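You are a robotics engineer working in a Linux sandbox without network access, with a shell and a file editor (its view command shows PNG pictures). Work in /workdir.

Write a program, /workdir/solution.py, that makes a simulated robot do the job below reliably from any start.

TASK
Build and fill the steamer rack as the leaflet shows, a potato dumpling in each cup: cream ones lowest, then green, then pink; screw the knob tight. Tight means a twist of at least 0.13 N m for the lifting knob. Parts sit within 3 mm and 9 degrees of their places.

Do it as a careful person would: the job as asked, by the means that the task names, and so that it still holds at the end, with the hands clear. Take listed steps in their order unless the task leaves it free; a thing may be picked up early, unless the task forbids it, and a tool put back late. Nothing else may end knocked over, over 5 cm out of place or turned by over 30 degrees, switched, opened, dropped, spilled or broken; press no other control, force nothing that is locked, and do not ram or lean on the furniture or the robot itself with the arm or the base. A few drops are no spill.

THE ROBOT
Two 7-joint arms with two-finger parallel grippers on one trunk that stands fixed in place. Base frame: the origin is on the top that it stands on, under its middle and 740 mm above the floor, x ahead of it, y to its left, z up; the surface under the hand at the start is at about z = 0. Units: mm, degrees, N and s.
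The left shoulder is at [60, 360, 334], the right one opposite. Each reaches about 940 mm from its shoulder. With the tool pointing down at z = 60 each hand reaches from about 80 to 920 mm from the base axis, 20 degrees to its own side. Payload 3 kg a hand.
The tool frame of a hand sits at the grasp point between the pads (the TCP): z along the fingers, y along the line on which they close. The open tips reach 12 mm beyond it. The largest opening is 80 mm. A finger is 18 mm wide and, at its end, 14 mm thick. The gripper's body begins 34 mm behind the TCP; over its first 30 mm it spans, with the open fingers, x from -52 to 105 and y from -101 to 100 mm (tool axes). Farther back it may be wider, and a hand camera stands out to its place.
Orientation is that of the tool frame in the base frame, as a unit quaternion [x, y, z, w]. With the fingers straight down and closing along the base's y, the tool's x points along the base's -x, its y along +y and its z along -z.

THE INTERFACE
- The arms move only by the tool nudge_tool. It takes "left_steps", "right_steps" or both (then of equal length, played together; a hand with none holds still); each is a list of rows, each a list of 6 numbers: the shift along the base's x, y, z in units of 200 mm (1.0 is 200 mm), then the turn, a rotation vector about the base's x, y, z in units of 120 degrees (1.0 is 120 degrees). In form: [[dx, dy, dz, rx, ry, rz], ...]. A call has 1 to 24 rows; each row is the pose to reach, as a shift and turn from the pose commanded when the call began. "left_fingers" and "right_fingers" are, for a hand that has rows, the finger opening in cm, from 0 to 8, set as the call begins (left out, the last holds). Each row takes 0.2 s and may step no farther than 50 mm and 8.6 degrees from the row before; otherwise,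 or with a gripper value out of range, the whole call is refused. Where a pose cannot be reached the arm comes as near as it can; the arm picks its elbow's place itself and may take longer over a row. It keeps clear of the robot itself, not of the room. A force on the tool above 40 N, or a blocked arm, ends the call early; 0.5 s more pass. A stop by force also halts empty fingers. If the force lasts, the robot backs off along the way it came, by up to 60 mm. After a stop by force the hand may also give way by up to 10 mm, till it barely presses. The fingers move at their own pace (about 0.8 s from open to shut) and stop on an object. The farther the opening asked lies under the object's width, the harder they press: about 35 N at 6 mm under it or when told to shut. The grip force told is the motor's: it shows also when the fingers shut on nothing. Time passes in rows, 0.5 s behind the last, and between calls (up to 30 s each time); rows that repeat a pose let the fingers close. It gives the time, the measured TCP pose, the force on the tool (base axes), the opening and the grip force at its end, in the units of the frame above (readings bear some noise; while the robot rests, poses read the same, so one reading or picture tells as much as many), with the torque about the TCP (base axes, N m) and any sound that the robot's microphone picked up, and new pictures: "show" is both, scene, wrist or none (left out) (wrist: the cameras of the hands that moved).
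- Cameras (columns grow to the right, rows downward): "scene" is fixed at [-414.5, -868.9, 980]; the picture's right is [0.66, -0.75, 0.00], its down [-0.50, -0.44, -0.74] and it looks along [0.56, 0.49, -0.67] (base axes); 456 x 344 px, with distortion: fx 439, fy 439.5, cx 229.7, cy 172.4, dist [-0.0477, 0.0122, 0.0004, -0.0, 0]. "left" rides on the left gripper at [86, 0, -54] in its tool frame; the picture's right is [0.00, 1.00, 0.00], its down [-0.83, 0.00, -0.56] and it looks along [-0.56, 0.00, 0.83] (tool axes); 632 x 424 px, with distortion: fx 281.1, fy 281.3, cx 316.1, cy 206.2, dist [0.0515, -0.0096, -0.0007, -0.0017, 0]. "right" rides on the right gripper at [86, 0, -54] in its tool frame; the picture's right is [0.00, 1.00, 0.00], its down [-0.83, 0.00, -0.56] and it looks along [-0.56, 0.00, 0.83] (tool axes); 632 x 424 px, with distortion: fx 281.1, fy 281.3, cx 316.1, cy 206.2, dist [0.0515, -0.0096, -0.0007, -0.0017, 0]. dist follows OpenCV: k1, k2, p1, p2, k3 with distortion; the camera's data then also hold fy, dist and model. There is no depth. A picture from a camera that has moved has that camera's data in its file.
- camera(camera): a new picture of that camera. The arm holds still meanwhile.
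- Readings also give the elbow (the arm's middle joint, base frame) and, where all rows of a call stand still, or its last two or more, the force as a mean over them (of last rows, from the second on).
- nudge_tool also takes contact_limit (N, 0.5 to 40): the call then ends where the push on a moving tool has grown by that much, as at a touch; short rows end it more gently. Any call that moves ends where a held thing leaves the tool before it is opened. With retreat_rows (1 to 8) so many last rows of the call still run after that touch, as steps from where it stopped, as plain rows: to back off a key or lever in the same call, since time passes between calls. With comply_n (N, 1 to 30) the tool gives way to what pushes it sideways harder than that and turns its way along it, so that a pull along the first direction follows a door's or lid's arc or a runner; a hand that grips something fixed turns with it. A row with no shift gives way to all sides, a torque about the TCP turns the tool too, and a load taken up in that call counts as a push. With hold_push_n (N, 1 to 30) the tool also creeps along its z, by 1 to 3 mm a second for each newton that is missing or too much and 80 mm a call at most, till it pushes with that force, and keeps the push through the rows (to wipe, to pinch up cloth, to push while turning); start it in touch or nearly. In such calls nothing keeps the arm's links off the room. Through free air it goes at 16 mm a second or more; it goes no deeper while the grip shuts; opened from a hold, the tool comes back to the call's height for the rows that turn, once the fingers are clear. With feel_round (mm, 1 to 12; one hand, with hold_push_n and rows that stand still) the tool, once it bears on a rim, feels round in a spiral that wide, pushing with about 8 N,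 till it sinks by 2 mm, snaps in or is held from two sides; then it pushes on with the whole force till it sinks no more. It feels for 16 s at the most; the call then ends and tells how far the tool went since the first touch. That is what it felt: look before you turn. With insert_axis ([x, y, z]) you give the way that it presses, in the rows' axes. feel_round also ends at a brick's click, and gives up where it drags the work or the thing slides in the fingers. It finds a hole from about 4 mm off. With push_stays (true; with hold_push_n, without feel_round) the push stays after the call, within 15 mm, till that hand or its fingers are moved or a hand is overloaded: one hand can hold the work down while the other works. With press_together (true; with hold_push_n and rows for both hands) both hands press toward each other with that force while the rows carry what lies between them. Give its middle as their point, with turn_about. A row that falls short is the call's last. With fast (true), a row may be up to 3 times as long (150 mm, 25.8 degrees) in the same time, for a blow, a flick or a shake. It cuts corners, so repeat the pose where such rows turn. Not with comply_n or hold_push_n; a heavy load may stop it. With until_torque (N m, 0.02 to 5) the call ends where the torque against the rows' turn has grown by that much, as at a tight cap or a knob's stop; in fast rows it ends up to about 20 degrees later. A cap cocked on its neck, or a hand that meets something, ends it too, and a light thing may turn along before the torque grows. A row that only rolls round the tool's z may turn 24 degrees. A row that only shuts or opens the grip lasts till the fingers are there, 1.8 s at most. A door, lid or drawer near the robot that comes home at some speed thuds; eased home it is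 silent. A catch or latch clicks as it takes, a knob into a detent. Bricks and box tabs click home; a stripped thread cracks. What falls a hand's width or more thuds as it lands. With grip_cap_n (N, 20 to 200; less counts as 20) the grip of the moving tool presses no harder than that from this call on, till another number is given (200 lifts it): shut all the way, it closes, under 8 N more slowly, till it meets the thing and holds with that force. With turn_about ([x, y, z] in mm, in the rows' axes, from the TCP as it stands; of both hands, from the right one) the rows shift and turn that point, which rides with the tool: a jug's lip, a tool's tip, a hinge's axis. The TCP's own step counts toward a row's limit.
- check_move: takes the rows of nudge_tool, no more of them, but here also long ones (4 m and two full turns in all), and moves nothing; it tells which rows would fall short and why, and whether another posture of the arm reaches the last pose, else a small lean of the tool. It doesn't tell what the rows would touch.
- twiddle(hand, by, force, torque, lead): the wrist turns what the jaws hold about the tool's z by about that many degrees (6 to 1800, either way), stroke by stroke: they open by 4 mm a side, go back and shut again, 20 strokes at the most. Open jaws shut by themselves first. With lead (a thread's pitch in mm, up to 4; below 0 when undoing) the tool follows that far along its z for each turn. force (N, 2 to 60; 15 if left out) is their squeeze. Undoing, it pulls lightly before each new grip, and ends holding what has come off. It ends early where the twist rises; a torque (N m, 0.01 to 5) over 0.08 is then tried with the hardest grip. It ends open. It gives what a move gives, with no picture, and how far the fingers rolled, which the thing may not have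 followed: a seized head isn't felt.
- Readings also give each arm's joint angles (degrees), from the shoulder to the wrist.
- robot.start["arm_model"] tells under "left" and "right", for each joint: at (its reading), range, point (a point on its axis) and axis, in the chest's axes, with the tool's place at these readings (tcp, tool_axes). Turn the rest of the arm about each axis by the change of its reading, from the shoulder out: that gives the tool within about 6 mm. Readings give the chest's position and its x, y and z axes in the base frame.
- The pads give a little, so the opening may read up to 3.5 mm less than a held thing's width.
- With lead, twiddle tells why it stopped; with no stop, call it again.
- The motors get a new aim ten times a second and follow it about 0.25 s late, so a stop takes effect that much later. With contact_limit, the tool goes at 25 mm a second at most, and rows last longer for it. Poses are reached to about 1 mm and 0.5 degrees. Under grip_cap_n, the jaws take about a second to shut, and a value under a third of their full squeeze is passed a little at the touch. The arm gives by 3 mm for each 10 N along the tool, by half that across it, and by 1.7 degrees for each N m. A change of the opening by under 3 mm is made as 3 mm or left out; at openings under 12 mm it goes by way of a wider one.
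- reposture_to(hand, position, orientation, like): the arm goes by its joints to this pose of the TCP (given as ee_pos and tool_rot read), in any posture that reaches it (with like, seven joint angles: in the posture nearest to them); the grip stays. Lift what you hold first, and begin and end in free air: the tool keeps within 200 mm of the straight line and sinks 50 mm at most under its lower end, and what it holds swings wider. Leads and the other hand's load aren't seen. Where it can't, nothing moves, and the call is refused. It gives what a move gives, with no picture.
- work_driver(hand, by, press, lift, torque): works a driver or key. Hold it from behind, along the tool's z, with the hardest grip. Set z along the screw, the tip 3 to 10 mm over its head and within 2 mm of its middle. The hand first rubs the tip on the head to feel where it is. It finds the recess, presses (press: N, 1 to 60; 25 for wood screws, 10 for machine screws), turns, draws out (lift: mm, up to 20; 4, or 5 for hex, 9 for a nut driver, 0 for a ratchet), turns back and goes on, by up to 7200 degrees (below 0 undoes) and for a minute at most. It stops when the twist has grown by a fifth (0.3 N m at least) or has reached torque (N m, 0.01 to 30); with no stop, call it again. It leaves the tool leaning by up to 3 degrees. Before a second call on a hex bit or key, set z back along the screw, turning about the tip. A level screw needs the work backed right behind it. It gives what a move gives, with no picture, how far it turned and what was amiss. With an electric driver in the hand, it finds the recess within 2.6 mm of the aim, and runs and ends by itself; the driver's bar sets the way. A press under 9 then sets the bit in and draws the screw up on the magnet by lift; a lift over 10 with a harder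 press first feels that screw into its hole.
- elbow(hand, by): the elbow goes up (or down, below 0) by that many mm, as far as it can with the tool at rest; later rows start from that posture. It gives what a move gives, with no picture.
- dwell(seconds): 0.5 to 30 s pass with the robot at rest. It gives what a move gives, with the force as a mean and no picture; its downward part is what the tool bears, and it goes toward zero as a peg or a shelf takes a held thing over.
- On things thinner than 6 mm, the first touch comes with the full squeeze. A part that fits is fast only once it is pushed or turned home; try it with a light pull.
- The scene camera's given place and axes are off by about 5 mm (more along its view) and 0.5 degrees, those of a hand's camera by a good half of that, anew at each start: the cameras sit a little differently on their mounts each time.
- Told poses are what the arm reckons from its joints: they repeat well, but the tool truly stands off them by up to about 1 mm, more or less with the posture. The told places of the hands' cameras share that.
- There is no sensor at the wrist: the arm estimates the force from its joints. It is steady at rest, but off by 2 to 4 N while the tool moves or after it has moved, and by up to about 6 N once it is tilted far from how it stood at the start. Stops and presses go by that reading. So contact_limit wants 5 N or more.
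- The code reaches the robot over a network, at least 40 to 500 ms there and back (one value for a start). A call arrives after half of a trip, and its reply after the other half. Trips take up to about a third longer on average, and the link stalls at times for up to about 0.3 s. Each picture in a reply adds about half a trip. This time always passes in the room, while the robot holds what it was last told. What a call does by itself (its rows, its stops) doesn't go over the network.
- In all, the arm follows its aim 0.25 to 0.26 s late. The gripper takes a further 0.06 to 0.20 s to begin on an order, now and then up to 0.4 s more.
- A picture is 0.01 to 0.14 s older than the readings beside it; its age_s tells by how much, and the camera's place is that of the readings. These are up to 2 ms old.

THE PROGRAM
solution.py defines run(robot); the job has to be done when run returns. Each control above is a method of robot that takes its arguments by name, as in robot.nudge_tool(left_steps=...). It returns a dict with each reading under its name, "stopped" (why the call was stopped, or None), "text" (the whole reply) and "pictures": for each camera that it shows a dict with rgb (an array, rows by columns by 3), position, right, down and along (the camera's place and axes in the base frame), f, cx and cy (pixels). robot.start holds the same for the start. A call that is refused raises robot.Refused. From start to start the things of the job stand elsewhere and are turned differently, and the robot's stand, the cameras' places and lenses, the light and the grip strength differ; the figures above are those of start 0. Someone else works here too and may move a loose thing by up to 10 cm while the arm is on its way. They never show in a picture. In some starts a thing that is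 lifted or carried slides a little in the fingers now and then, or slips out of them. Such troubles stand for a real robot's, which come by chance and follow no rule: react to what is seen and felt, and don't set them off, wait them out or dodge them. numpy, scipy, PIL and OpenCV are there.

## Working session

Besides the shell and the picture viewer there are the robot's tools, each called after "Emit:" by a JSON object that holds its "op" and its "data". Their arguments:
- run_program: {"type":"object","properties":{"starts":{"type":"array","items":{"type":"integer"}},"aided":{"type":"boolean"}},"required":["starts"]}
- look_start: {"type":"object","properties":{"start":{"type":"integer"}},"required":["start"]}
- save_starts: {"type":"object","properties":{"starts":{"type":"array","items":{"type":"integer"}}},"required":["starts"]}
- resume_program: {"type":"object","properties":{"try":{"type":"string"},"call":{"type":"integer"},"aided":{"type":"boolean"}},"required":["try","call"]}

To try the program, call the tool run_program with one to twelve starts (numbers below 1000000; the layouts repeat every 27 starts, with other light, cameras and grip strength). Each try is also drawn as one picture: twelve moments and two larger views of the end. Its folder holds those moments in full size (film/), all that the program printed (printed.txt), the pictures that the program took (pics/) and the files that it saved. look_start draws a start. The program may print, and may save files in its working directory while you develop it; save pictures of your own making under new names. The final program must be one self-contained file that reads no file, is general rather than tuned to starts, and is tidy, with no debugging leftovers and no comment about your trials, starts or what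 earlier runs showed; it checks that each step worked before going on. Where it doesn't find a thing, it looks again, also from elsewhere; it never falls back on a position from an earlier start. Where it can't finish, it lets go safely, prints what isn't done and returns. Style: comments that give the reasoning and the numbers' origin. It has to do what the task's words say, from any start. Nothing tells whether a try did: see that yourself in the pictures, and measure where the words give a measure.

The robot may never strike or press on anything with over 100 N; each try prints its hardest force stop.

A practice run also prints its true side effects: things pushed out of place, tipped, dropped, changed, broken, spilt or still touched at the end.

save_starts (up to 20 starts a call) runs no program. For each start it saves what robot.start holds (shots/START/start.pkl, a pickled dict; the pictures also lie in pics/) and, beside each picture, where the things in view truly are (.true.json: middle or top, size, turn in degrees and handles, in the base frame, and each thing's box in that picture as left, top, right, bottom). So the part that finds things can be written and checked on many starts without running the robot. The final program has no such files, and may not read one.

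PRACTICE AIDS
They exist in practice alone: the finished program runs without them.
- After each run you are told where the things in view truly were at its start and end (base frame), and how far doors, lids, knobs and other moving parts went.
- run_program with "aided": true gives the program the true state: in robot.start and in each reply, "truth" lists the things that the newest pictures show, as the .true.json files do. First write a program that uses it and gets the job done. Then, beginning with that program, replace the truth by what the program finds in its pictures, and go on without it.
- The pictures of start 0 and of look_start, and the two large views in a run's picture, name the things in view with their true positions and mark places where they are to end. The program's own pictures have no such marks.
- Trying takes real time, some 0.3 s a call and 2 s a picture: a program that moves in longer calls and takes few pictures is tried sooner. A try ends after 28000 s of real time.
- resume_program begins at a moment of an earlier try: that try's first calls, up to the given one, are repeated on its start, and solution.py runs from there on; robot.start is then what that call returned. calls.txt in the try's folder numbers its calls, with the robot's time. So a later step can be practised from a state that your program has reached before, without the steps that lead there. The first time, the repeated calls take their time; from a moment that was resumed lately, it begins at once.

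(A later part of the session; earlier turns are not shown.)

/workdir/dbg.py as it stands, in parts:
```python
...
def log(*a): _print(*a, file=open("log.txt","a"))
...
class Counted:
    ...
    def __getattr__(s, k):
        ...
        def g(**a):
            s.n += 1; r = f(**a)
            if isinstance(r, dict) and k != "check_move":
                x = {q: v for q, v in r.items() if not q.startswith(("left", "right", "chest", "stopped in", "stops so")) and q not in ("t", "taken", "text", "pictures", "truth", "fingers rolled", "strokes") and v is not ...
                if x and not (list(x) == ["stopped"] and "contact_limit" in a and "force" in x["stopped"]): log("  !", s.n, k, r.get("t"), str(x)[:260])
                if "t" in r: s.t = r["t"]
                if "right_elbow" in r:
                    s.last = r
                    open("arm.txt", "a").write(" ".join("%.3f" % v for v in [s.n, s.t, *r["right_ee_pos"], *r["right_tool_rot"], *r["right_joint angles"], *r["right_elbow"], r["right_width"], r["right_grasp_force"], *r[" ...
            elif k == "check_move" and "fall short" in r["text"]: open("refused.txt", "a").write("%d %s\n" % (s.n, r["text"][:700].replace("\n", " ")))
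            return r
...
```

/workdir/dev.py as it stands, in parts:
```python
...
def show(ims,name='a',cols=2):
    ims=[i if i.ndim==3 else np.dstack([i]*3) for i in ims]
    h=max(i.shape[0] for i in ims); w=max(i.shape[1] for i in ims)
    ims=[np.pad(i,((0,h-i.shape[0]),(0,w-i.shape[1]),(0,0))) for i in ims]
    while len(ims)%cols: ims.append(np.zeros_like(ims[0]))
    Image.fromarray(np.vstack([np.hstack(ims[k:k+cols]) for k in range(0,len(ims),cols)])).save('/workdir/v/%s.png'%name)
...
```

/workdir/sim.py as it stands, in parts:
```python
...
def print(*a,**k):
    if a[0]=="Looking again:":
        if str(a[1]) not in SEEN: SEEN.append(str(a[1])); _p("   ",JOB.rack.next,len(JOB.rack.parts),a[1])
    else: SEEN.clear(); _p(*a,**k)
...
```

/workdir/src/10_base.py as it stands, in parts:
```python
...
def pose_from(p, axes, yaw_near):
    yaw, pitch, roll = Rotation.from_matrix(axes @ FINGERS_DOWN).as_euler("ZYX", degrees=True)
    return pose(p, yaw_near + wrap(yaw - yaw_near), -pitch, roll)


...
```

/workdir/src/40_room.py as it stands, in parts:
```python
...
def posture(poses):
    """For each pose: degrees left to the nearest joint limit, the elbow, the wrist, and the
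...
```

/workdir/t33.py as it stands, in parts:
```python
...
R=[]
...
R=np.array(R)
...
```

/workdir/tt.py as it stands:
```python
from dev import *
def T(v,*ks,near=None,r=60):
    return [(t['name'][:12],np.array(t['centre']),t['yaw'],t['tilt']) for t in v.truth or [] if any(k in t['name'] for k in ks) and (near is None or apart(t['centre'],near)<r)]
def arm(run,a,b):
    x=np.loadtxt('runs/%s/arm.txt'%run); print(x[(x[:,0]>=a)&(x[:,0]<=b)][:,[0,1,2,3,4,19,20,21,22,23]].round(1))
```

View /workdir/v/a.png

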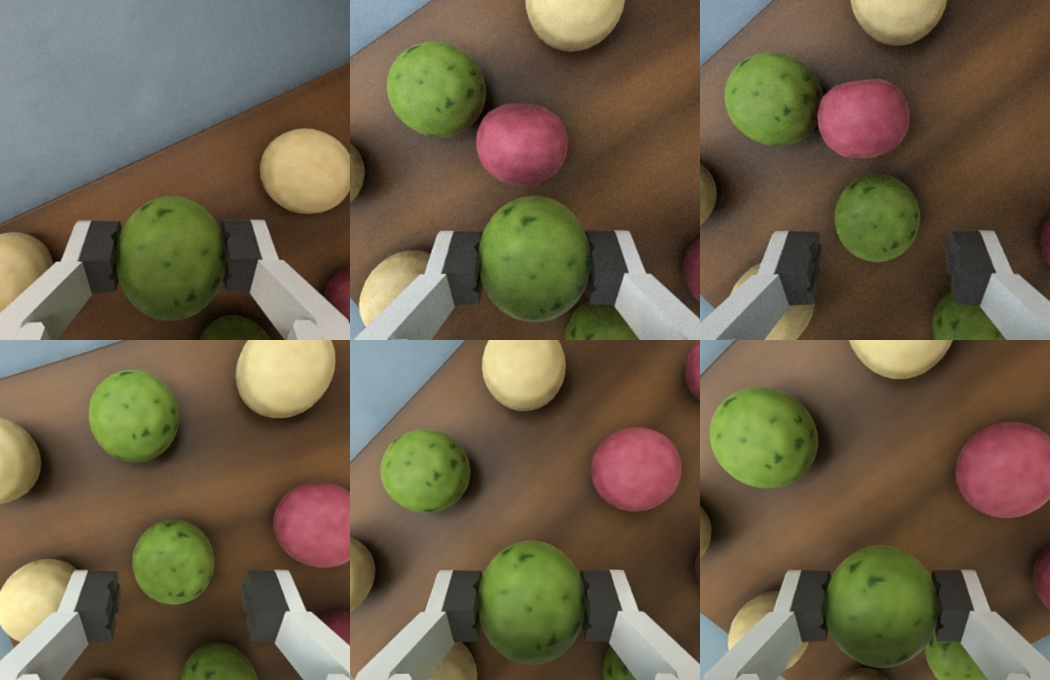

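```bash
cd /workdir; python - <<'E'
import numpy as np,glob,os
from PIL import Image
from dev import show
ims=[]
for f in sorted(glob.glob('runs/041*')):
    x=np.loadtxt(f+'/arm.txt'); calls=[l.split() for l in open(f+'/calls.txt')]
    cams=[int(c[0]) for c in calls if c[-1]=='camera']; pics=sorted(glob.glob(f+'/pics/*right.png'),key=lambda p:int(os.path.basename(p).split('_')[0]))
    for k in range(2,len(x)-1):
        if 34<x[k,19]<39 and x[k,20]>0.6 and x[k+1,19]>44 and x[k,4]>55 and x[k,4]-x[k-1,4]>30:
            n=int(x[k,0])+1; i=cams.index(n); print(f,n,x[k,1],x[k,19:21],pics[i+1][-16:])
            ims.append(np.array(Image.open(pics[i+1]).convert('RGB'))[100:400,170:460])
show(ims,cols=6)
E
```

```text
runs/041_start53 1186 1785.9 [37.   1.5] s/1254_right.png
runs/041_start54 1118 1747.7 [36.8  1.5] s/1186_right.png
runs/041_start54 1134 1772.3 [35.3  1.5] s/1202_right.png
runs/041_start59 1232 2014.5 [36.2  0.7] s/1300_right.png
runs/041_start59 1250 2041.0 [37.1  1.3] s/1318_right.png
runs/041_start59 1266 2065.2 [37.4  1.7] s/1335_right.png
```

View /workdir/v/a.png

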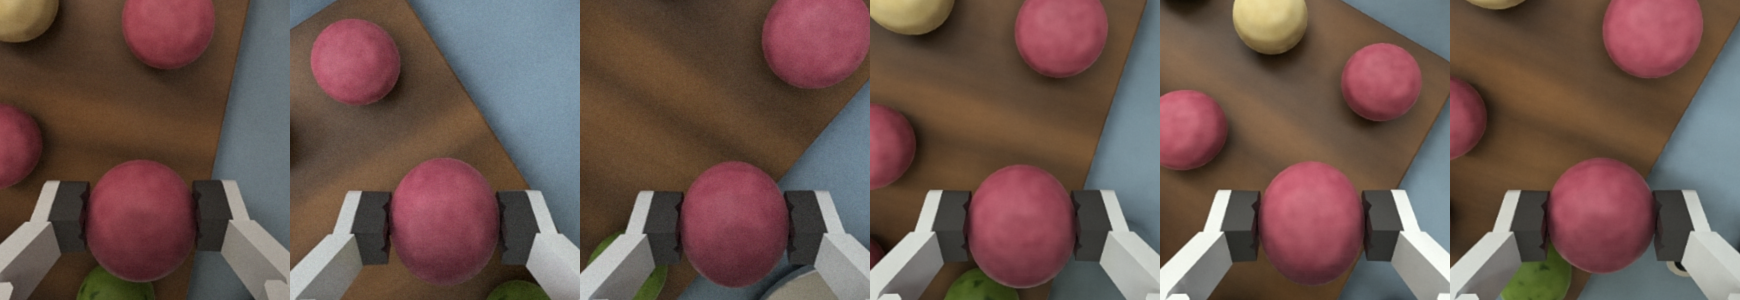

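```bash
cd /workdir; grep -n "  !" runs/041_start54/log.txt | cut -c1-260; grep -n "  !" runs/041_start80/log.txt | cut -c1-260;  python - <<'E'
from t33 import *
E
python - <<'E'
import sys; sys.argv=['','041']
import io,contextlib
with contextlib.redirect_stdout(io.StringIO()): from t33 import *
F=G[:,4:6].mean(1); idx=np.zeros(len(R),int)
for s in np.unique(st):
    m=st==s; a=abs(phi)
    print(int(s),[ '%d %s'%(t,np.array([np.median(F[m&(T==t)&(a>=lo)&(a<hi)]) if (m&(T==t)&(a>=lo)&(a<hi)).any() else np.nan for lo,hi in ((0,5),(5,12),(12,19))])) for t in (37,36)])
for i in np.flatnonzero((st==54))[24:48]: print(R[i,1:5],stops[i],' '.join('%.1f/%.1f'%p for p in zip(W[i],G[i])))
E
```

```text
40:  ! 357 nudge_tool 564.2 {'stopped': 'stopped in row 4 (right hand): the force on the tool passed its limit at 40 N (the readings are from after the stop); the commanded pose is now the measured one'}
4:  ! 33 nudge_tool 49.5 {'stopped': 'stopped in row 5 (right hand): the held thing left the tool; the commanded pose is now the measured one'}
76:  ! 728 nudge_tool 948.1 {'stopped': 'stopped in row 3 (right hand): the held thing left the tool; the commanded pose is now the measured one'}
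98:  ! 923 nudge_tool 1203.9 {'stopped': 'stopped in row 5 (right hand): the arm was blocked (forearm on something outside); the commanded pose is now the measured one', 'the right forearm leant on something, up to 44 N': '', 'hardest press of base, trunk or a
99:  ! 924 dwell 1204.9 {'hardest press of base, trunk or arm so far': '43 N'}
100:  ! 925 dwell 1206.0 {'hardest press of base, trunk or arm so far': '43 N'}
101:  ! 926 nudge_tool 1207.7 {'hardest press of base, trunk or arm so far': '43 N'}
102:  ! 928 nudge_tool 1211.6 {'hardest press of base, trunk or arm so far': '43 N'}
103:  ! 930 nudge_tool 1213.5 {'hardest press of base, trunk or arm so far': '43 N'}
104:  ! 931 nudge_tool 1214.9 {'hardest press of base, trunk or arm so far': '43 N'}
105:  ! 932 nudge_tool 1216.1 {'hardest press of base, trunk or arm so far': '43 N'}
107:  ! 935 nudge_tool 1218.8 {'hardest press of base, trunk or arm so far': '43 N'}
109:  ! 937 nudge_tool 1220.4 {'hardest press of base, trunk or arm so far': '43 N'}
110:  ! 938 nudge_tool 1222.2 {'hardest press of base, trunk or arm so far': '43 N'}
111:  ! 939 nudge_tool 1223.6 {'hardest press of base, trunk or arm so far': '43 N'}
112:  ! 940 nudge_tool 1225.3 {'hardest press of base, trunk or arm so far': '43 N'}
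113:  ! 941 nudge_tool 1227.1 {'hardest press of base, trunk or arm so far': '43 N'}
114:  ! 942 nudge_tool 1228.9 {'hardest press of base, trunk or arm so far': '43 N'}
115:  ! 943 dwell 1229.9 {'hardest press of base, trunk or arm so far': '43 N'}
116:  ! 944 dwell 1231.0 {'hardest press of base, trunk or arm so far': '43 N'}
117:  ! 945 nudge_tool 1232.7 {'hardest press of base, trunk or arm so far': '43 N'}
118:  ! 947 nudge_tool 1237.2 {'hardest press of base, trunk or arm so far': '43 N'}
119:  ! 949 nudge_tool 1238.9 {'hardest press of base, trunk or arm so far': '43 N'}
120:  ! 950 nudge_tool 1240.2 {'hardest press of base, trunk or arm so far': '43 N'}
121:  ! 951 nudge_tool 1241.6 {'hardest press of base, trunk or arm so far': '43 N'}
123:  ! 954 nudge_tool 1244.0 {'hardest press of base, trunk or arm so far': '43 N'}
124:  ! 955 nudge_tool 1245.2 {'hardest press of base, trunk or arm so far': '43 N'}
125:  ! 956 elbow 1246.6 {'hardest press of base, trunk or arm so far': '43 N'}
127:  ! 958 nudge_tool 1248.2 {'hardest press of base, trunk or arm so far': '43 N'}
128:  ! 959 nudge_tool 1250.0 {'hardest press of base, trunk or arm so far': '43 N'}
129:  ! 960 nudge_tool 1251.4 {'hardest press of base, trunk or arm so far': '43 N'}
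130:  ! 961 nudge_tool 1253.1 {'hardest press of base, trunk or arm so far': '43 N'}
131:  ! 962 nudge_tool 1254.9 {'hardest press of base, trunk or arm so far': '43 N'}
132:  ! 963 nudge_tool 1256.7 {'hardest press of base, trunk or arm so far': '43 N'}
133:  ! 964 dwell 1257.7 {'hardest press of base, trunk or arm so far': '43 N'}
134:  ! 965 dwell 1258.8 {'hardest press of base, trunk or arm so far': '43 N'}
135:  ! 966 nudge_tool 1260.5 {'hardest press of base, trunk or arm so far': '43 N'}
136:  ! 968 nudge_tool 1264.4 {'hardest press of base, trunk or arm so far': '43 N'}
137:  ! 970 nudge_tool 1266.1 {'hardest press of base, trunk or arm so far': '43 N'}
138:  ! 971 nudge_tool 1267.5 {'hardest press of base, trunk or arm so far': '43 N'}
139:  ! 972 nudge_tool 1268.6 {'hardest press of base, trunk or arm so far': '43 N'}
141:  ! 975 nudge_tool 1270.8 {'hardest press of base, trunk or arm so far': '43 N'}
142:  ! 976 nudge_tool 1271.9 {'hardest press of base, trunk or arm so far': '43 N'}
143:  ! 977 elbow 1272.9 {'hardest press of base, trunk or arm so far': '43 N'}
145:  ! 979 nudge_tool 1274.5 {'hardest press of base, trunk or arm so far': '43 N'}
146:  ! 980 nudge_tool 1276.2 {'hardest press of base, trunk or arm so far': '43 N'}
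147:  ! 981 nudge_tool 1277.6 {'hardest press of base, trunk or arm so far': '43 N'}
148:  ! 982 nudge_tool 1279.9 {'hardest press of base, trunk or arm so far': '43 N'}
149:  ! 983 nudge_tool 1281.7 {'hardest press of base, trunk or arm so far': '43 N'}
150:  ! 984 nudge_tool 1283.5 {'hardest press of base, trunk or arm so far': '43 N'}
151:  ! 985 dwell 1284.6 {'hardest press of base, trunk or arm so far': '43 N'}
152:  ! 986 dwell 1285.6 {'hardest press of base, trunk or arm so far': '43 N'}
153:  ! 987 nudge_tool 1287.4 {'hardest press of base, trunk or arm so far': '43 N'}
154:  ! 989 nudge_tool 1291.3 {'hardest press of base, trunk or arm so far': '43 N'}
155:  ! 991 nudge_tool 1293.1 {'hardest press of base, trunk or arm so far': '43 N'}
156:  ! 992 nudge_tool 1294.5 {'hardest press of base, trunk or arm so far': '43 N'}
157:  ! 993 nudge_tool 1295.7 {'hardest press of base, trunk or arm so far': '43 N'}
159:  ! 996 nudge_tool 1298.3 {'hardest press of base, trunk or arm so far': '43 N'}
161:  ! 998 nudge_tool 1299.9 {'hardest press of base, trunk or arm so far': '43 N'}
162:  ! 999 nudge_tool 1301.6 {'hardest press of base, trunk or arm so far': '43 N'}
163:  ! 1000 nudge_tool 1303.0 {'hardest press of base, trunk or arm so far': '43 N'}
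164:  ! 1001 nudge_tool 1304.8 {'hardest press of base, trunk or arm so far': '43 N'}
165:  ! 1002 nudge_tool 1306.5 {'hardest press of base, trunk or arm so far': '43 N'}
166:  ! 1003 nudge_tool 1308.3 {'hardest press of base, trunk or arm so far': '43 N'}
167:  ! 1004 dwell 1309.4 {'hardest press of base, trunk or arm so far': '43 N'}
168:  ! 1005 dwell 1310.7 {'hardest press of base, trunk or arm so far': '43 N'}
169:  ! 1006 nudge_tool 1312.4 {'hardest press of base, trunk or arm so far': '43 N'}
170:  ! 1008 nudge_tool 1316.7 {'hardest press of base, trunk or arm so far': '43 N'}
171:  ! 1010 nudge_tool 1318.3 {'hardest press of base, trunk or arm so far': '43 N'}
172:  ! 1011 nudge_tool 1319.7 {'hardest press of base, trunk or arm so far': '43 N'}
173:  ! 1012 nudge_tool 1321.0 {'hardest press of base, trunk or arm so far': '43 N'}
175:  ! 1015 nudge_tool 1322.9 {'hardest press of base, trunk or arm so far': '43 N'}
177:  ! 1017 nudge_tool 1324.6 {'hardest press of base, trunk or arm so far': '43 N'}
178:  ! 1018 nudge_tool 1326.3 {'hardest press of base, trunk or arm so far': '43 N'}
179:  ! 1019 nudge_tool 1327.5 {'hardest press of base, trunk or arm so far': '43 N'}
180:  ! 1020 nudge_tool 1328.9 {'hardest press of base, trunk or arm so far': '43 N'}
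181:  ! 1021 nudge_tool 1330.7 {'hardest press of base, trunk or arm so far': '43 N'}
182:  ! 1022 nudge_tool 1332.4 {'hardest press of base, trunk or arm so far': '43 N'}
183:  ! 1023 nudge_tool 1334.2 {'hardest press of base, trunk or arm so far': '43 N'}
184:  ! 1024 dwell 1335.2 {'hardest press of base, trunk or arm so far': '43 N'}
185:  ! 1025 dwell 1336.3 {'hardest press of base, trunk or arm so far': '43 N'}
186:  ! 1026 nudge_tool 1338.1 {'hardest press of base, trunk or arm so far': '43 N'}
187:  ! 1028 nudge_tool 1342.2 {'heard': 'thud', 'hardest press of base, trunk or arm so far': '43 N'}
188:  ! 1030 nudge_tool 1344.0 {'hardest press of base, trunk or arm so far': '43 N'}
189:  ! 1031 nudge_tool 1345.4 {'hardest press of base, trunk or arm so far': '43 N'}
191:  ! 1034 nudge_tool 1347.7 {'hardest press of base, trunk or arm so far': '43 N'}
193:  ! 1036 nudge_tool 1349.1 {'hardest press of base, trunk or arm so far': '43 N'}
194:  ! 1037 nudge_tool 1350.5 {'hardest press of base, trunk or arm so far': '43 N'}
195:  ! 1039 nudge_tool 1353.3 {'hardest press of base, trunk or arm so far': '43 N'}
197:  ! 1041 nudge_tool 1354.9 {'hardest press of base, trunk or arm so far': '43 N'}
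198:  ! 1042 nudge_tool 1356.6 {'hardest press of base, trunk or arm so far': '43 N'}
199:  ! 1043 nudge_tool 1358.0 {'hardest press of base, trunk or arm so far': '43 N'}
200:  ! 1044 nudge_tool 1359.8 {'hardest press of base, trunk or arm so far': '43 N'}
201:  ! 1045 nudge_tool 1361.5 {'hardest press of base, trunk or arm so far': '43 N'}
202:  ! 1046 nudge_tool 1363.3 {'hardest press of base, trunk or arm so far': '43 N'}
203:  ! 1047 dwell 1364.3 {'hardest press of base, trunk or arm so far': '43 N'}
204:  ! 1048 dwell 1365.4 {'hardest press of base, trunk or arm so far': '43 N'}
205:  ! 1049 nudge_tool 1367.2 {'hardest press of base, trunk or arm so far': '43 N'}
206:  ! 1051 nudge_tool 1371.1 {'hardest press of base, trunk or arm so far': '43 N'}
207:  ! 1053 nudge_tool 1372.7 {'hardest press of base, trunk or arm so far': '43 N'}
208:  ! 1054 nudge_tool 1374.1 {'hardest press of base, trunk or arm so far': '43 N'}
209:  ! 1055 nudge_tool 1375.3 {'hardest press of base, trunk or arm so far': '43 N'}
211:  ! 1058 nudge_tool 1379.3 {'hardest press of base, trunk or arm so far': '43 N'}
213:  ! 1060 nudge_tool 1381.0 {'hardest press of base, trunk or arm so far': '43 N'}
214:  ! 1061 nudge_tool 1382.8 {'hardest press of base, trunk or arm so far': '43 N'}
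215:  ! 1062 nudge_tool 1384.2 {'hardest press of base, trunk or arm so far': '43 N'}
216:  ! 1063 nudge_tool 1385.9 {'hardest press of base, trunk or arm so far': '43 N'}
217:  ! 1064 nudge_tool 1387.7 {'hardest press of base, trunk or arm so far': '43 N'}
218:  ! 1065 nudge_tool 1389.5 {'hardest press of base, trunk or arm so far': '43 N'}
219:  ! 1066 dwell 1390.5 {'hardest press of base, trunk or arm so far': '43 N'}
220:  ! 1067 dwell 1391.6 {'hardest press of base, trunk or arm so far': '43 N'}
221:  ! 1068 nudge_tool 1393.4 {'hardest press of base, trunk or arm so far': '43 N'}
222:  ! 1070 nudge_tool 1397.3 {'hardest press of base, trunk or arm so far': '43 N'}
223:  ! 1072 nudge_tool 1399.1 {'hardest press of base, trunk or arm so far': '43 N'}
224:  ! 1073 nudge_tool 1400.5 {'hardest press of base, trunk or arm so far': '43 N'}
225:  ! 1074 nudge_tool 1401.7 {'hardest press of base, trunk or arm so far': '43 N'}
227:  ! 1076 elbow 1402.9 {'hardest press of base, trunk or arm so far': '43 N'}
228:  ! 1078 nudge_tool 1407.6 {'hardest press of base, trunk or arm so far': '43 N'}
229:  ! 1079 elbow 1408.9 {'hardest press of base, trunk or arm so far': '43 N'}
230:  ! 1080 nudge_tool 1411.1 {'hardest press of base, trunk or arm so far': '43 N'}
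232:  ! 1082 nudge_tool 1412.8 {'hardest press of base, trunk or arm so far': '43 N'}
233:  ! 1083 nudge_tool 1414.6 {'hardest press of base, trunk or arm so far': '43 N'}
234:  ! 1084 nudge_tool 1415.9 {'hardest press of base, trunk or arm so far': '43 N'}
235:  ! 1085 nudge_tool 1417.7 {'hardest press of base, trunk or arm so far': '43 N'}
236:  ! 1086 nudge_tool 1419.5 {'hardest press of base, trunk or arm so far': '43 N'}
237:  ! 1087 nudge_tool 1421.2 {'hardest press of base, trunk or arm so far': '43 N'}
238:  ! 1088 dwell 1422.3 {'hardest press of base, trunk or arm so far': '43 N'}
239:  ! 1089 dwell 1423.3 {'hardest press of base, trunk or arm so far': '43 N'}
240:  ! 1090 nudge_tool 1425.1 {'hardest press of base, trunk or arm so far': '43 N'}
241:  ! 1092 nudge_tool 1429.0 {'hardest press of base, trunk or arm so far': '43 N'}
242:  ! 1094 nudge_tool 1430.6 {'hardest press of base, trunk or arm so far': '43 N'}
243:  ! 1095 nudge_tool 1432.0 {'hardest press of base, trunk or arm so far': '43 N'}
244:  ! 1096 nudge_tool 1433.2 {'hardest press of base, trunk or arm so far': '43 N'}
246:  ! 1099 nudge_tool 1437.6 {'hardest press of base, trunk or arm so far': '43 N'}
248:  ! 1101 nudge_tool 1439.1 {'hardest press of base, trunk or arm so far': '43 N'}
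249:  ! 1102 nudge_tool 1440.9 {'hardest press of base, trunk or arm so far': '43 N'}
250:  ! 1103 nudge_tool 1443.0 {'hardest press of base, trunk or arm so far': '43 N'}
251:  ! 1104 nudge_tool 1444.8 {'hardest press of base, trunk or arm so far': '43 N'}
252:  ! 1105 nudge_tool 1446.5 {'hardest press of base, trunk or arm so far': '43 N'}
253:  ! 1106 nudge_tool 1448.3 {'hardest press of base, trunk or arm so far': '43 N'}
254:  ! 1107 dwell 1449.4 {'hardest press of base, trunk or arm so far': '43 N'}
255:  ! 1108 dwell 1450.4 {'hardest press of base, trunk or arm so far': '43 N'}
256:  ! 1109 nudge_tool 1452.2 {'hardest press of base, trunk or arm so far': '43 N'}
257:  ! 1111 nudge_tool 1456.1 {'hardest press of base, trunk or arm so far': '43 N'}
258:  ! 1113 nudge_tool 1457.7 {'hardest press of base, trunk or arm so far': '43 N'}
259:  ! 1114 nudge_tool 1459.1 {'hardest press of base, trunk or arm so far': '43 N'}
260:  ! 1115 nudge_tool 1460.3 {'hardest press of base, trunk or arm so far': '43 N'}
262:  ! 1118 nudge_tool 1464.1 {'hardest press of base, trunk or arm so far': '43 N'}
263:  ! 1119 elbow 1466.4 {'hardest press of base, trunk or arm so far': '43 N'}
265:  ! 1121 nudge_tool 1468.1 {'hardest press of base, trunk or arm so far': '43 N'}
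266:  ! 1122 nudge_tool 1469.9 {'hardest press of base, trunk or arm so far': '43 N'}
267:  ! 1123 nudge_tool 1472.3 {'hardest press of base, trunk or arm so far': '43 N'}
268:  ! 1124 nudge_tool 1474.1 {'hardest press of base, trunk or arm so far': '43 N'}
269:  ! 1125 nudge_tool 1475.9 {'hardest press of base, trunk or arm so far': '43 N'}
270:  ! 1126 nudge_tool 1477.7 {'hardest press of base, trunk or arm so far': '43 N'}
271:  ! 1127 dwell 1478.7 {'hardest press of base, trunk or arm so far': '43 N'}
272:  ! 1128 dwell 1479.8 {'hardest press of base, trunk or arm so far': '43 N'}
273:  ! 1129 nudge_tool 1481.5 {'hardest press of base, trunk or arm so far': '43 N'}
274:  ! 1131 nudge_tool 1485.4 {'hardest press of base, trunk or arm so far': '43 N'}
275:  ! 1133 nudge_tool 1487.1 {'hardest press of base, trunk or arm so far': '43 N'}
276:  ! 1134 nudge_tool 1488.5 {'hardest press of base, trunk or arm so far': '43 N'}
277:  ! 1135 nudge_tool 1489.6 {'hardest press of base, trunk or arm so far': '43 N'}
279:  ! 1138 nudge_tool 1491.5 {'hardest press of base, trunk or arm so far': '43 N'}
281:  ! 1140 nudge_tool 1493.2 {'hardest press of base, trunk or arm so far': '43 N'}
282:  ! 1141 nudge_tool 1495.0 {'hardest press of base, trunk or arm so far': '43 N'}
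283:  ! 1142 nudge_tool 1496.3 {'hardest press of base, trunk or arm so far': '43 N'}
284:  ! 1143 nudge_tool 1498.1 {'hardest press of base, trunk or arm so far': '43 N'}
285:  ! 1144 nudge_tool 1500.4 {'hardest press of base, trunk or arm so far': '43 N'}
286:  ! 1145 nudge_tool 1502.2 {'hardest press of base, trunk or arm so far': '43 N'}
287:  ! 1146 dwell 1503.2 {'hardest press of base, trunk or arm so far': '43 N'}
288:  ! 1147 dwell 1504.3 {'hardest press of base, trunk or arm so far': '43 N'}
289:  ! 1148 nudge_tool 1506.0 {'hardest press of base, trunk or arm so far': '43 N'}
290:  ! 1150 nudge_tool 1509.9 {'hardest press of base, trunk or arm so far': '43 N'}
291:  ! 1152 nudge_tool 1511.8 {'hardest press of base, trunk or arm so far': '43 N'}
292:  ! 1153 nudge_tool 1513.2 {'hardest press of base, trunk or arm so far': '43 N'}
293:  ! 1154 nudge_tool 1514.3 {'hardest press of base, trunk or arm so far': '43 N'}
295:  ! 1157 nudge_tool 1517.9 {'hardest press of base, trunk or arm so far': '43 N'}
297:  ! 1159 nudge_tool 1519.4 {'hardest press of base, trunk or arm so far': '43 N'}
298:  ! 1160 nudge_tool 1521.2 {'hardest press of base, trunk or arm so far': '43 N'}
299:  ! 1161 nudge_tool 1522.4 {'hardest press of base, trunk or arm so far': '43 N'}
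300:  ! 1162 nudge_tool 1523.5 {'hardest press of base, trunk or arm so far': '43 N'}
301:  ! 1163 nudge_tool 1524.9 {'hardest press of base, trunk or arm so far': '43 N'}
302:  ! 1164 nudge_tool 1526.7 {'hardest press of base, trunk or arm so far': '43 N'}
303:  ! 1165 nudge_tool 1528.5 {'hardest press of base, trunk or arm so far': '43 N'}
304:  ! 1166 nudge_tool 1530.2 {'hardest press of base, trunk or arm so far': '43 N'}
305:  ! 1167 dwell 1531.3 {'hardest press of base, trunk or arm so far': '43 N'}
306:  ! 1168 dwell 1532.3 {'hardest press of base, trunk or arm so far': '43 N'}
307:  ! 1169 nudge_tool 1534.1 {'hardest press of base, trunk or arm so far': '43 N'}
308:  ! 1171 nudge_tool 1535.6 {'hardest press of base, trunk or arm so far': '43 N'}
309:  ! 1172 nudge_tool 1536.8 {'hardest press of base, trunk or arm so far': '43 N'}
311:  ! 1175 nudge_tool 1539.0 {'hardest press of base, trunk or arm so far': '43 N'}
313:  ! 1177 nudge_tool 1540.6 {'hardest press of base, trunk or arm so far': '43 N'}
314:  ! 1178 nudge_tool 1542.4 {'hardest press of base, trunk or arm so far': '43 N'}
315:  ! 1179 nudge_tool 1543.7 {'hardest press of base, trunk or arm so far': '43 N'}
316:  ! 1180 nudge_tool 1545.5 {'hardest press of base, trunk or arm so far': '43 N'}
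317:  ! 1181 nudge_tool 1547.3 {'hardest press of base, trunk or arm so far': '43 N'}
318:  ! 1182 nudge_tool 1549.0 {'hardest press of base, trunk or arm so far': '43 N'}
319:  ! 1183 dwell 1550.1 {'hardest press of base, trunk or arm so far': '43 N'}
320:  ! 1184 dwell 1551.2 {'hardest press of base, trunk or arm so far': '43 N'}
321:  ! 1185 nudge_tool 1552.9 {'hardest press of base, trunk or arm so far': '43 N'}
322:  ! 1187 nudge_tool 1556.8 {'hardest press of base, trunk or arm so far': '43 N'}
323:  ! 1189 nudge_tool 1558.5 {'hardest press of base, trunk or arm so far': '43 N'}
324:  ! 1190 nudge_tool 1559.8 {'hardest press of base, trunk or arm so far': '43 N'}
325:  ! 1191 nudge_tool 1561.0 {'hardest press of base, trunk or arm so far': '43 N'}
327:  ! 1194 nudge_tool 1564.7 {'hardest press of base, trunk or arm so far': '43 N'}
329:  ! 1196 nudge_tool 1566.3 {'hardest press of base, trunk or arm so far': '43 N'}
330:  ! 1197 nudge_tool 1568.1 {'hardest press of base, trunk or arm so far': '43 N'}
331:  ! 1198 nudge_tool 1569.3 {'hardest press of base, trunk or arm so far': '43 N'}
332:  ! 1199 nudge_tool 1570.7 {'hardest press of base, trunk or arm so far': '43 N'}
333:  ! 1200 nudge_tool 1572.4 {'hardest press of base, trunk or arm so far': '43 N'}
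334:  ! 1201 nudge_tool 1574.2 {'hardest press of base, trunk or arm so far': '43 N'}
335:  ! 1202 nudge_tool 1576.0 {'hardest press of base, trunk or arm so far': '43 N'}
336:  ! 1203 dwell 1577.0 {'hardest press of base, trunk or arm so far': '43 N'}
337:  ! 1204 dwell 1578.1 {'hardest press of base, trunk or arm so far': '43 N'}
338:  ! 1205 nudge_tool 1579.8 {'hardest press of base, trunk or arm so far': '43 N'}
339:  ! 1207 nudge_tool 1583.7 {'hardest press of base, trunk or arm so far': '43 N'}
340:  ! 1209 nudge_tool 1585.4 {'hardest press of base, trunk or arm so far': '43 N'}
341:  ! 1210 nudge_tool 1586.8 {'hardest press of base, trunk or arm so far': '43 N'}
342:  ! 1211 nudge_tool 1587.9 {'hardest press of base, trunk or arm so far': '43 N'}
344:  ! 1214 nudge_tool 1590.2 {'hardest press of base, trunk or arm so far': '43 N'}
346:  ! 1216 nudge_tool 1591.8 {'hardest press of base, trunk or arm so far': '43 N'}
347:  ! 1217 nudge_tool 1593.6 {'hardest press of base, trunk or arm so far': '43 N'}
348:  ! 1218 nudge_tool 1594.7 {'hardest press of base, trunk or arm so far': '43 N'}
349:  ! 1219 nudge_tool 1596.1 {'hardest press of base, trunk or arm so far': '43 N'}
350:  ! 1220 nudge_tool 1597.9 {'hardest press of base, trunk or arm so far': '43 N'}
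351:  ! 1221 nudge_tool 1599.6 {'hardest press of base, trunk or arm so far': '43 N'}
352:  ! 1222 nudge_tool 1601.4 {'hardest press of base, trunk or arm so far': '43 N'}
353:  ! 1223 dwell 1602.5 {'hardest press of base, trunk or arm so far': '43 N'}
354:  ! 1224 dwell 1603.5 {'hardest press of base, trunk or arm so far': '43 N'}
355:  ! 1225 nudge_tool 1605.3 {'hardest press of base, trunk or arm so far': '43 N'}
356:  ! 1227 nudge_tool 1609.2 {'hardest press of base, trunk or arm so far': '43 N'}
357:  ! 1229 nudge_tool 1611.0 {'hardest press of base, trunk or arm so far': '43 N'}
358:  ! 1230 nudge_tool 1612.4 {'hardest press of base, trunk or arm so far': '43 N'}
359:  ! 1231 nudge_tool 1613.6 {'hardest press of base, trunk or arm so far': '43 N'}
361:  ! 1234 nudge_tool 1615.5 {'hardest press of base, trunk or arm so far': '43 N'}
363:  ! 1236 nudge_tool 1617.2 {'hardest press of base, trunk or arm so far': '43 N'}
364:  ! 1237 nudge_tool 1619.0 {'hardest press of base, trunk or arm so far': '43 N'}
365:  ! 1238 nudge_tool 1620.9 {'hardest press of base, trunk or arm so far': '43 N'}
366:  ! 1239 nudge_tool 1622.6 {'hardest press of base, trunk or arm so far': '43 N'}
367:  ! 1240 nudge_tool 1624.4 {'hardest press of base, trunk or arm so far': '43 N'}
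368:  ! 1241 nudge_tool 1626.2 {'hardest press of base, trunk or arm so far': '43 N'}
369:  ! 1242 dwell 1627.2 {'hardest press of base, trunk or arm so far': '43 N'}
370:  ! 1243 dwell 1628.3 {'hardest press of base, trunk or arm so far': '43 N'}
371:  ! 1244 nudge_tool 1630.1 {'hardest press of base, trunk or arm so far': '43 N'}
372:  ! 1246 nudge_tool 1634.0 {'hardest press of base, trunk or arm so far': '43 N'}
373:  ! 1248 nudge_tool 1635.6 {'hardest press of base, trunk or arm so far': '43 N'}
374:  ! 1249 nudge_tool 1637.0 {'hardest press of base, trunk or arm so far': '43 N'}
375:  ! 1250 nudge_tool 1638.2 {'hardest press of base, trunk or arm so far': '43 N'}
377:  ! 1253 nudge_tool 1640.5 {'hardest press of base, trunk or arm so far': '43 N'}
379:  ! 1255 nudge_tool 1642.2 {'hardest press of base, trunk or arm so far': '43 N'}
380:  ! 1256 nudge_tool 1643.9 {'hardest press of base, trunk or arm so far': '43 N'}
381:  ! 1257 nudge_tool 1645.3 {'hardest press of base, trunk or arm so far': '43 N'}
382:  ! 1258 nudge_tool 1647.1 {'hardest press of base, trunk or arm so far': '43 N'}
383:  ! 1259 nudge_tool 1648.8 {'hardest press of base, trunk or arm so far': '43 N'}
384:  ! 1260 nudge_tool 1650.6 {'hardest press of base, trunk or arm so far': '43 N'}
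385:  ! 1261 dwell 1651.7 {'hardest press of base, trunk or arm so far': '43 N'}
386:  ! 1262 dwell 1652.7 {'hardest press of base, trunk or arm so far': '43 N'}
387:  ! 1263 nudge_tool 1654.5 {'hardest press of base, trunk or arm so far': '43 N'}
388:  ! 1265 nudge_tool 1658.4 {'hardest press of base, trunk or arm so far': '43 N'}
389:  ! 1267 nudge_tool 1660.0 {'hardest press of base, trunk or arm so far': '43 N'}
390:  ! 1268 nudge_tool 1661.4 {'hardest press of base, trunk or arm so far': '43 N'}
391:  ! 1269 nudge_tool 1662.6 {'hardest press of base, trunk or arm so far': '43 N'}
393:  ! 1272 nudge_tool 1665.3 {'hardest press of base, trunk or arm so far': '43 N'}
395:  ! 1274 nudge_tool 1666.9 {'hardest press of base, trunk or arm so far': '43 N'}
396:  ! 1275 nudge_tool 1668.7 {'hardest press of base, trunk or arm so far': '43 N'}
397:  ! 1276 nudge_tool 1670.1 {'hardest press of base, trunk or arm so far': '43 N'}
398:  ! 1277 nudge_tool 1671.8 {'hardest press of base, trunk or arm so far': '43 N'}
399:  ! 1278 nudge_tool 1673.6 {'hardest press of base, trunk or arm so far': '43 N'}
400:  ! 1279 nudge_tool 1675.4 {'hardest press of base, trunk or arm so far': '43 N'}
401:  ! 1280 dwell 1676.5 {'hardest press of base, trunk or arm so far': '43 N'}
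402:  ! 1281 dwell 1677.5 {'hardest press of base, trunk or arm so far': '43 N'}
403:  ! 1282 nudge_tool 1679.3 {'hardest press of base, trunk or arm so far': '43 N'}
404:  ! 1284 nudge_tool 1683.1 {'hardest press of base, trunk or arm so far': '43 N'}
405:  ! 1286 nudge_tool 1684.8 {'hardest press of base, trunk or arm so far': '43 N'}
406:  ! 1287 nudge_tool 1686.2 {'hardest press of base, trunk or arm so far': '43 N'}
407:  ! 1288 nudge_tool 1687.3 {'hardest press of base, trunk or arm so far': '43 N'}
409:  ! 1291 nudge_tool 1690.1 {'hardest press of base, trunk or arm so far': '43 N'}
411:  ! 1293 nudge_tool 1691.7 {'hardest press of base, trunk or arm so far': '43 N'}
412:  ! 1294 nudge_tool 1693.5 {'hardest press of base, trunk or arm so far': '43 N'}
413:  ! 1295 nudge_tool 1694.8 {'hardest press of base, trunk or arm so far': '43 N'}
414:  ! 1296 nudge_tool 1696.6 {'hardest press of base, trunk or arm so far': '43 N'}
415:  ! 1297 nudge_tool 1698.4 {'hardest press of base, trunk or arm so far': '43 N'}
416:  ! 1298 nudge_tool 1698.9 {'stopped': 'stopped in row 1 (right hand): the held thing left the tool; the commanded pose is now the measured one', 'hardest press of base, trunk or arm so far': '43 N'}
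417:  ! 1299 dwell 1700.0 {'hardest press of base, trunk or arm so far': '43 N'}
418:  ! 1300 dwell 1701.0 {'hardest press of base, trunk or arm so far': '43 N'}
419:  ! 1301 nudge_tool 1702.8 {'hardest press of base, trunk or arm so far': '43 N'}
420:  ! 1303 nudge_tool 1706.7 {'hardest press of base, trunk or arm so far': '43 N'}
421:  ! 1305 nudge_tool 1708.5 {'hardest press of base, trunk or arm so far': '43 N'}
422:  ! 1306 nudge_tool 1709.9 {'hardest press of base, trunk or arm so far': '43 N'}
423:  ! 1307 nudge_tool 1711.1 {'hardest press of base, trunk or arm so far': '43 N'}
53 ['37 [1.  1.  0.8]', '36 [1.5 1.2 1.5]']
54 ['37 [1.3 1.  1.1]', '36 [1.2 1.  1.5]']
58 ['37 [1.2 1.1 1.1]', '36 [nan 1.2 1.5]']
59 ['37 [1.3 1.1 1.1]', '36 [1.4 1.4 1.4]']
60 ['37 [1.2 0.6 1. ]', '36 [0.1 1.5 1.6]']
64 ['37 [1.2 0.9 1.1]', '36 [1.6 1.4 1.5]']
80 ['37 [1.4 0.7 1.1]', '36 [1.1 1.5 1.5]']
88 ['37 [1.2 0.9 1.2]', '36 [1.1 1.4 1.9]']
[ 37.    4.5 -25.   16.7] 0.0 37.1/1.2 37.4/1.8 37.1/1.2 37.1/1.0 37.1/1.7 37.1/1.6 37.1/1.4 37.1/1.0
[ 36.    4.5 -25.   14.1] 0.0 36.0/1.0 36.0/1.6 36.0/1.3 36.0/0.9 36.0/0.6 36.0/0.9 36.0/0.6 36.0/1.2
[ 37.    4.5 -45.   -2.1] 0.0 37.1/1.1 37.1/0.3 37.4/1.2 37.4/2.0 37.4/1.3 37.4/1.3 37.4/2.4 37.4/1.4
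[ 37.    0.  -35.    3.5] 0.0 37.4/0.1 36.8/0.8 36.8/0.9 36.8/1.0 36.8/1.7 36.8/1.5 36.8/1.6 36.8/0.9
[ 37.    4.5 -35.   -9.6] 0.0 37.1/1.1 37.1/0.7 37.1/0.2 37.4/1.7 37.4/1.9 37.4/1.9 37.4/1.9 37.4/2.4
[ 36.    4.5 -15.   -3.5] 0.0 35.7/0.3 36.0/1.4 36.0/1.5 35.7/0.7 35.7/1.3 35.7/1.2 35.7/1.2 35.7/0.9
[ 37.    4.5 -35.   -2.3] 0.0 37.1/1.0 37.1/1.1 37.1/1.0 37.4/1.9 37.1/1.9 37.1/1.5 37.1/1.1 37.1/1.3
[ 37.    0.  -25.   -9.9] 0.0 37.4/0.6 36.8/1.0 36.8/1.4 36.8/1.5 36.8/1.2 36.8/0.6 36.8/0.4 36.8/0.6
[ 37.    4.5 -25.   -7.1] 0.0 37.1/0.0 37.1/0.9 37.1/0.3 37.1/0.4 37.1/1.4 37.1/1.2 37.1/0.9 37.1/0.7
[ 36.    4.5 -15.    4.9] 0.0 36.4/0.6 34.3/2.1 34.3/3.0 34.3/2.0 34.3/1.9 34.3/2.7 34.3/2.0 34.3/2.2
[ 37.    4.5 -15.   16.4] 0.0 37.4/0.3 37.1/2.1 36.8/1.3 36.8/1.7 36.8/1.6 36.8/1.2 36.8/1.3 36.8/1.9
[ 37.    0.  -15.    7.6] 0.0 37.1/0.5 37.1/0.9 37.1/1.0 37.1/1.2 37.1/1.2 37.1/1.0 37.1/1.6 37.1/1.5
[ 37.    4.5 -15.  -13.8] 0.0 37.4/1.1 37.1/0.2 37.4/0.3 37.4/1.0 37.4/0.8 37.4/0.7 37.4/0.5 37.4/0.4
[ 36.    4.5 -35.   15.1] 0.0 36.0/1.9 36.0/2.3 36.0/1.1 36.0/2.3 36.0/2.2 36.0/1.3 36.0/1.5 36.0/1.5
[ 37.    4.5 -45.   -0.3] 0.0 37.1/0.1 37.1/1.0 37.4/1.7 37.4/2.3 37.4/1.7 37.4/1.4 37.4/2.2 37.4/2.1
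[ 37.    0.  -25.    5.4] 0.0 36.8/0.1 36.8/1.2 36.8/1.2 36.8/1.6 36.8/1.1 36.8/1.4 36.8/1.3 36.8/1.5
[ 37.    4.5 -15.  -14.7] 0.0 37.1/0.9 37.1/1.2 37.1/1.0 37.1/0.5 37.1/1.5 37.1/1.8 37.1/1.6 37.1/1.1
[ 36.    4.5 -25.  -11. ] 0.0 36.4/1.0 36.0/1.6 36.0/0.2 36.0/1.1 36.0/1.1 36.0/0.9 36.0/1.5 36.0/1.8
[ 37.    4.5 -25.   -5.2] 0.0 37.1/0.8 37.4/1.6 37.1/0.3 37.1/0.9 37.1/1.4 37.1/0.6 37.1/0.8 37.1/1.7
[ 37.    0.  -35.   13.7] 0.0 37.4/0.7 36.8/2.1 36.8/1.5 36.8/0.9 36.8/1.7 36.8/1.2 36.8/1.2 36.8/0.9
[ 37.    4.5 -25.    0.4] 0.0 36.8/0.3 37.1/0.9 37.1/1.5 37.1/0.3 37.1/0.4 37.1/0.5 37.1/0.5 37.1/0.3
[ 36.    4.5 -35.  -16.5] 0.0 35.7/0.1 36.0/2.1 36.0/1.3 36.0/0.2 36.0/1.1 36.0/1.3 36.0/1.4 36.0/1.1
[ 37.    4.5 -25.   13.6] 0.0 37.1/1.3 37.4/1.5 37.1/1.1 37.1/1.1 37.1/1.2 37.1/1.1 37.1/0.9 37.1/1.1
[ 37.   0. -15. -10.] 0.0 37.4/0.7 37.4/0.7 37.1/0.6 37.4/1.0 37.4/1.0 37.4/1.7 37.4/1.5 37.4/1.5Traceback (most recent call last):
  File "<stdin>", line 1, in <module>
  File "/workdir/t33.py", line 4, in <module>
    for f in sorted(glob.glob('runs/%s*/log.txt'%sys.argv[1])):
                                                 ~~~~~~~~^^^
IndexError: list index out of range
```

```bash
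cd /workdir; sed -i 's/"stopped in", "stops so"/"stopped in", "stops so", "hardest"/' dbg.py
python - <<'E'
from tt import *
arm('041_start54',352,359)
x=np.loadtxt('runs/041_start80/arm.txt')
for r in x[(x[:,0]>=916)&(x[:,0]<=924)]:
    q=pose_from(r[2:5],Rotation.from_quat(r[5:9]).as_matrix(),0); p=posture(q[None])
    print(int(r[0]),q.round(0),r[9:16].round(0),r[16:19].round(0),'model',p[1][0].round(0),p[2][0].round(0))
E
```

```text
[[ 352.   555.7  385.9 -427.5   28.9   36.8    0.9   -1.6   -2.1    3.1]
 [ 353.   557.7  385.4 -427.8   63.6   36.8    0.8   -1.7   -2.     1.3]
 [ 355.   562.3  385.4 -427.8   63.9   36.8    1.    -2.5   -1.8    1. ]
 [ 357.   564.2  385.  -426.7   49.9   36.8    0.7   -2.5   -1.7    4.8]
 [ 358.   565.8  386.1 -427.1   50.    45.8    0.1   -1.7   -2.2    4.4]
 [ 359.   567.2  385.5 -426.8   79.3   45.8    0.    -1.6   -1.5    1.3]]
916 [ 334. -341.   65.   21.  -25.    0.] [ 74.  11. -63. 162.   9.  38. -19.] [ 157. -286.  637.] model [ 168. -357.  642.] [ 340. -333.  289.]
918 [ 334. -341.   65.   21.  -25.    0.] [ 74.  11. -63. 162.   9.  38. -19.] [ 157. -286.  637.] model [ 166. -337.  642.] [ 338. -327.  289.]
919 [ 332. -340.   49.   21.  -25.    0.] [ 69.  16. -55. 161.  16.  36. -23.] [ 170. -263.  626.] model [ 185. -350.  635.] [ 337. -332.  274.]
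920 [ 333. -340.   43.   21.  -25.    0.] [ 67.  17. -53. 161.  18.  35. -25.] [ 175. -256.  621.] model [ 192. -348.  632.] [ 337. -331.  268.]
921 [ 332. -340.   38.   21.  -25.    0.] [ 66.  18. -50. 160.  20.  35. -26.] [ 180. -250.  617.] model [ 198. -347.  630.] [ 338. -332.  263.]
922 [ 332. -340.   34.   21.  -25.    0.] [ 64.  19. -49. 160.  21.  34. -27.] [ 183. -246.  614.] model [ 203. -345.  627.] [ 338. -332.  259.]
923 [ 334. -339.   32.   21.  -25.    0.] [ 64.  20. -48. 160.  22.  34. -28.] [ 185. -245.  613.] model [ 205. -345.  626.] [ 338. -332.  257.]
924 [ 334. -339.   32.   21.  -25.    0.] [ 64.  20. -48. 160.  22.  34. -28.] [ 185. -245.  613.] model [ 205. -345.  626.] [ 338. -332.  257.]
```

```bash
cd /workdir; python - <<'E'
import numpy as np,glob,re,os
for f in sorted(glob.glob('runs/03[2-6]*')+glob.glob('runs/041*')):
    if not os.path.exists(f+'/arm.txt'): continue
    x=np.loadtxt(f+'/arm.txt',ndmin=2); out=[]
    if len(x)<100: continue
    w,g=x[:,19],x[:,20]; held=0
    for k in range(1,len(x)):
        if g[k]>15 and 20<w[k]<38 and not(g[k-1]>15 and 20<w[k-1]<38): held+=1
        if g[k-1]>15 and 20<w[k-1]<38 and w[k]<15: out.append('w%.0f z%.0f->%.0f t%.0f n%d'%(w[k-1],x[k-1,4],x[k,4],x[k,1],held))
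    L=open(f+'/log.txt').read()
    print(f[5:],int(x[-1,1]),'rigid holds',held,out,'thuds',L.count('thud'),'lost d',len(re.findall('dumpling is not in the fingers|held thing left',L)))
E
```

```text
Traceback (most recent call last):
  File "<stdin>", line 10, in <module>
FileNotFoundError: [Errno 2] No such file or directory: 'runs/032_start54/log.txt'
```

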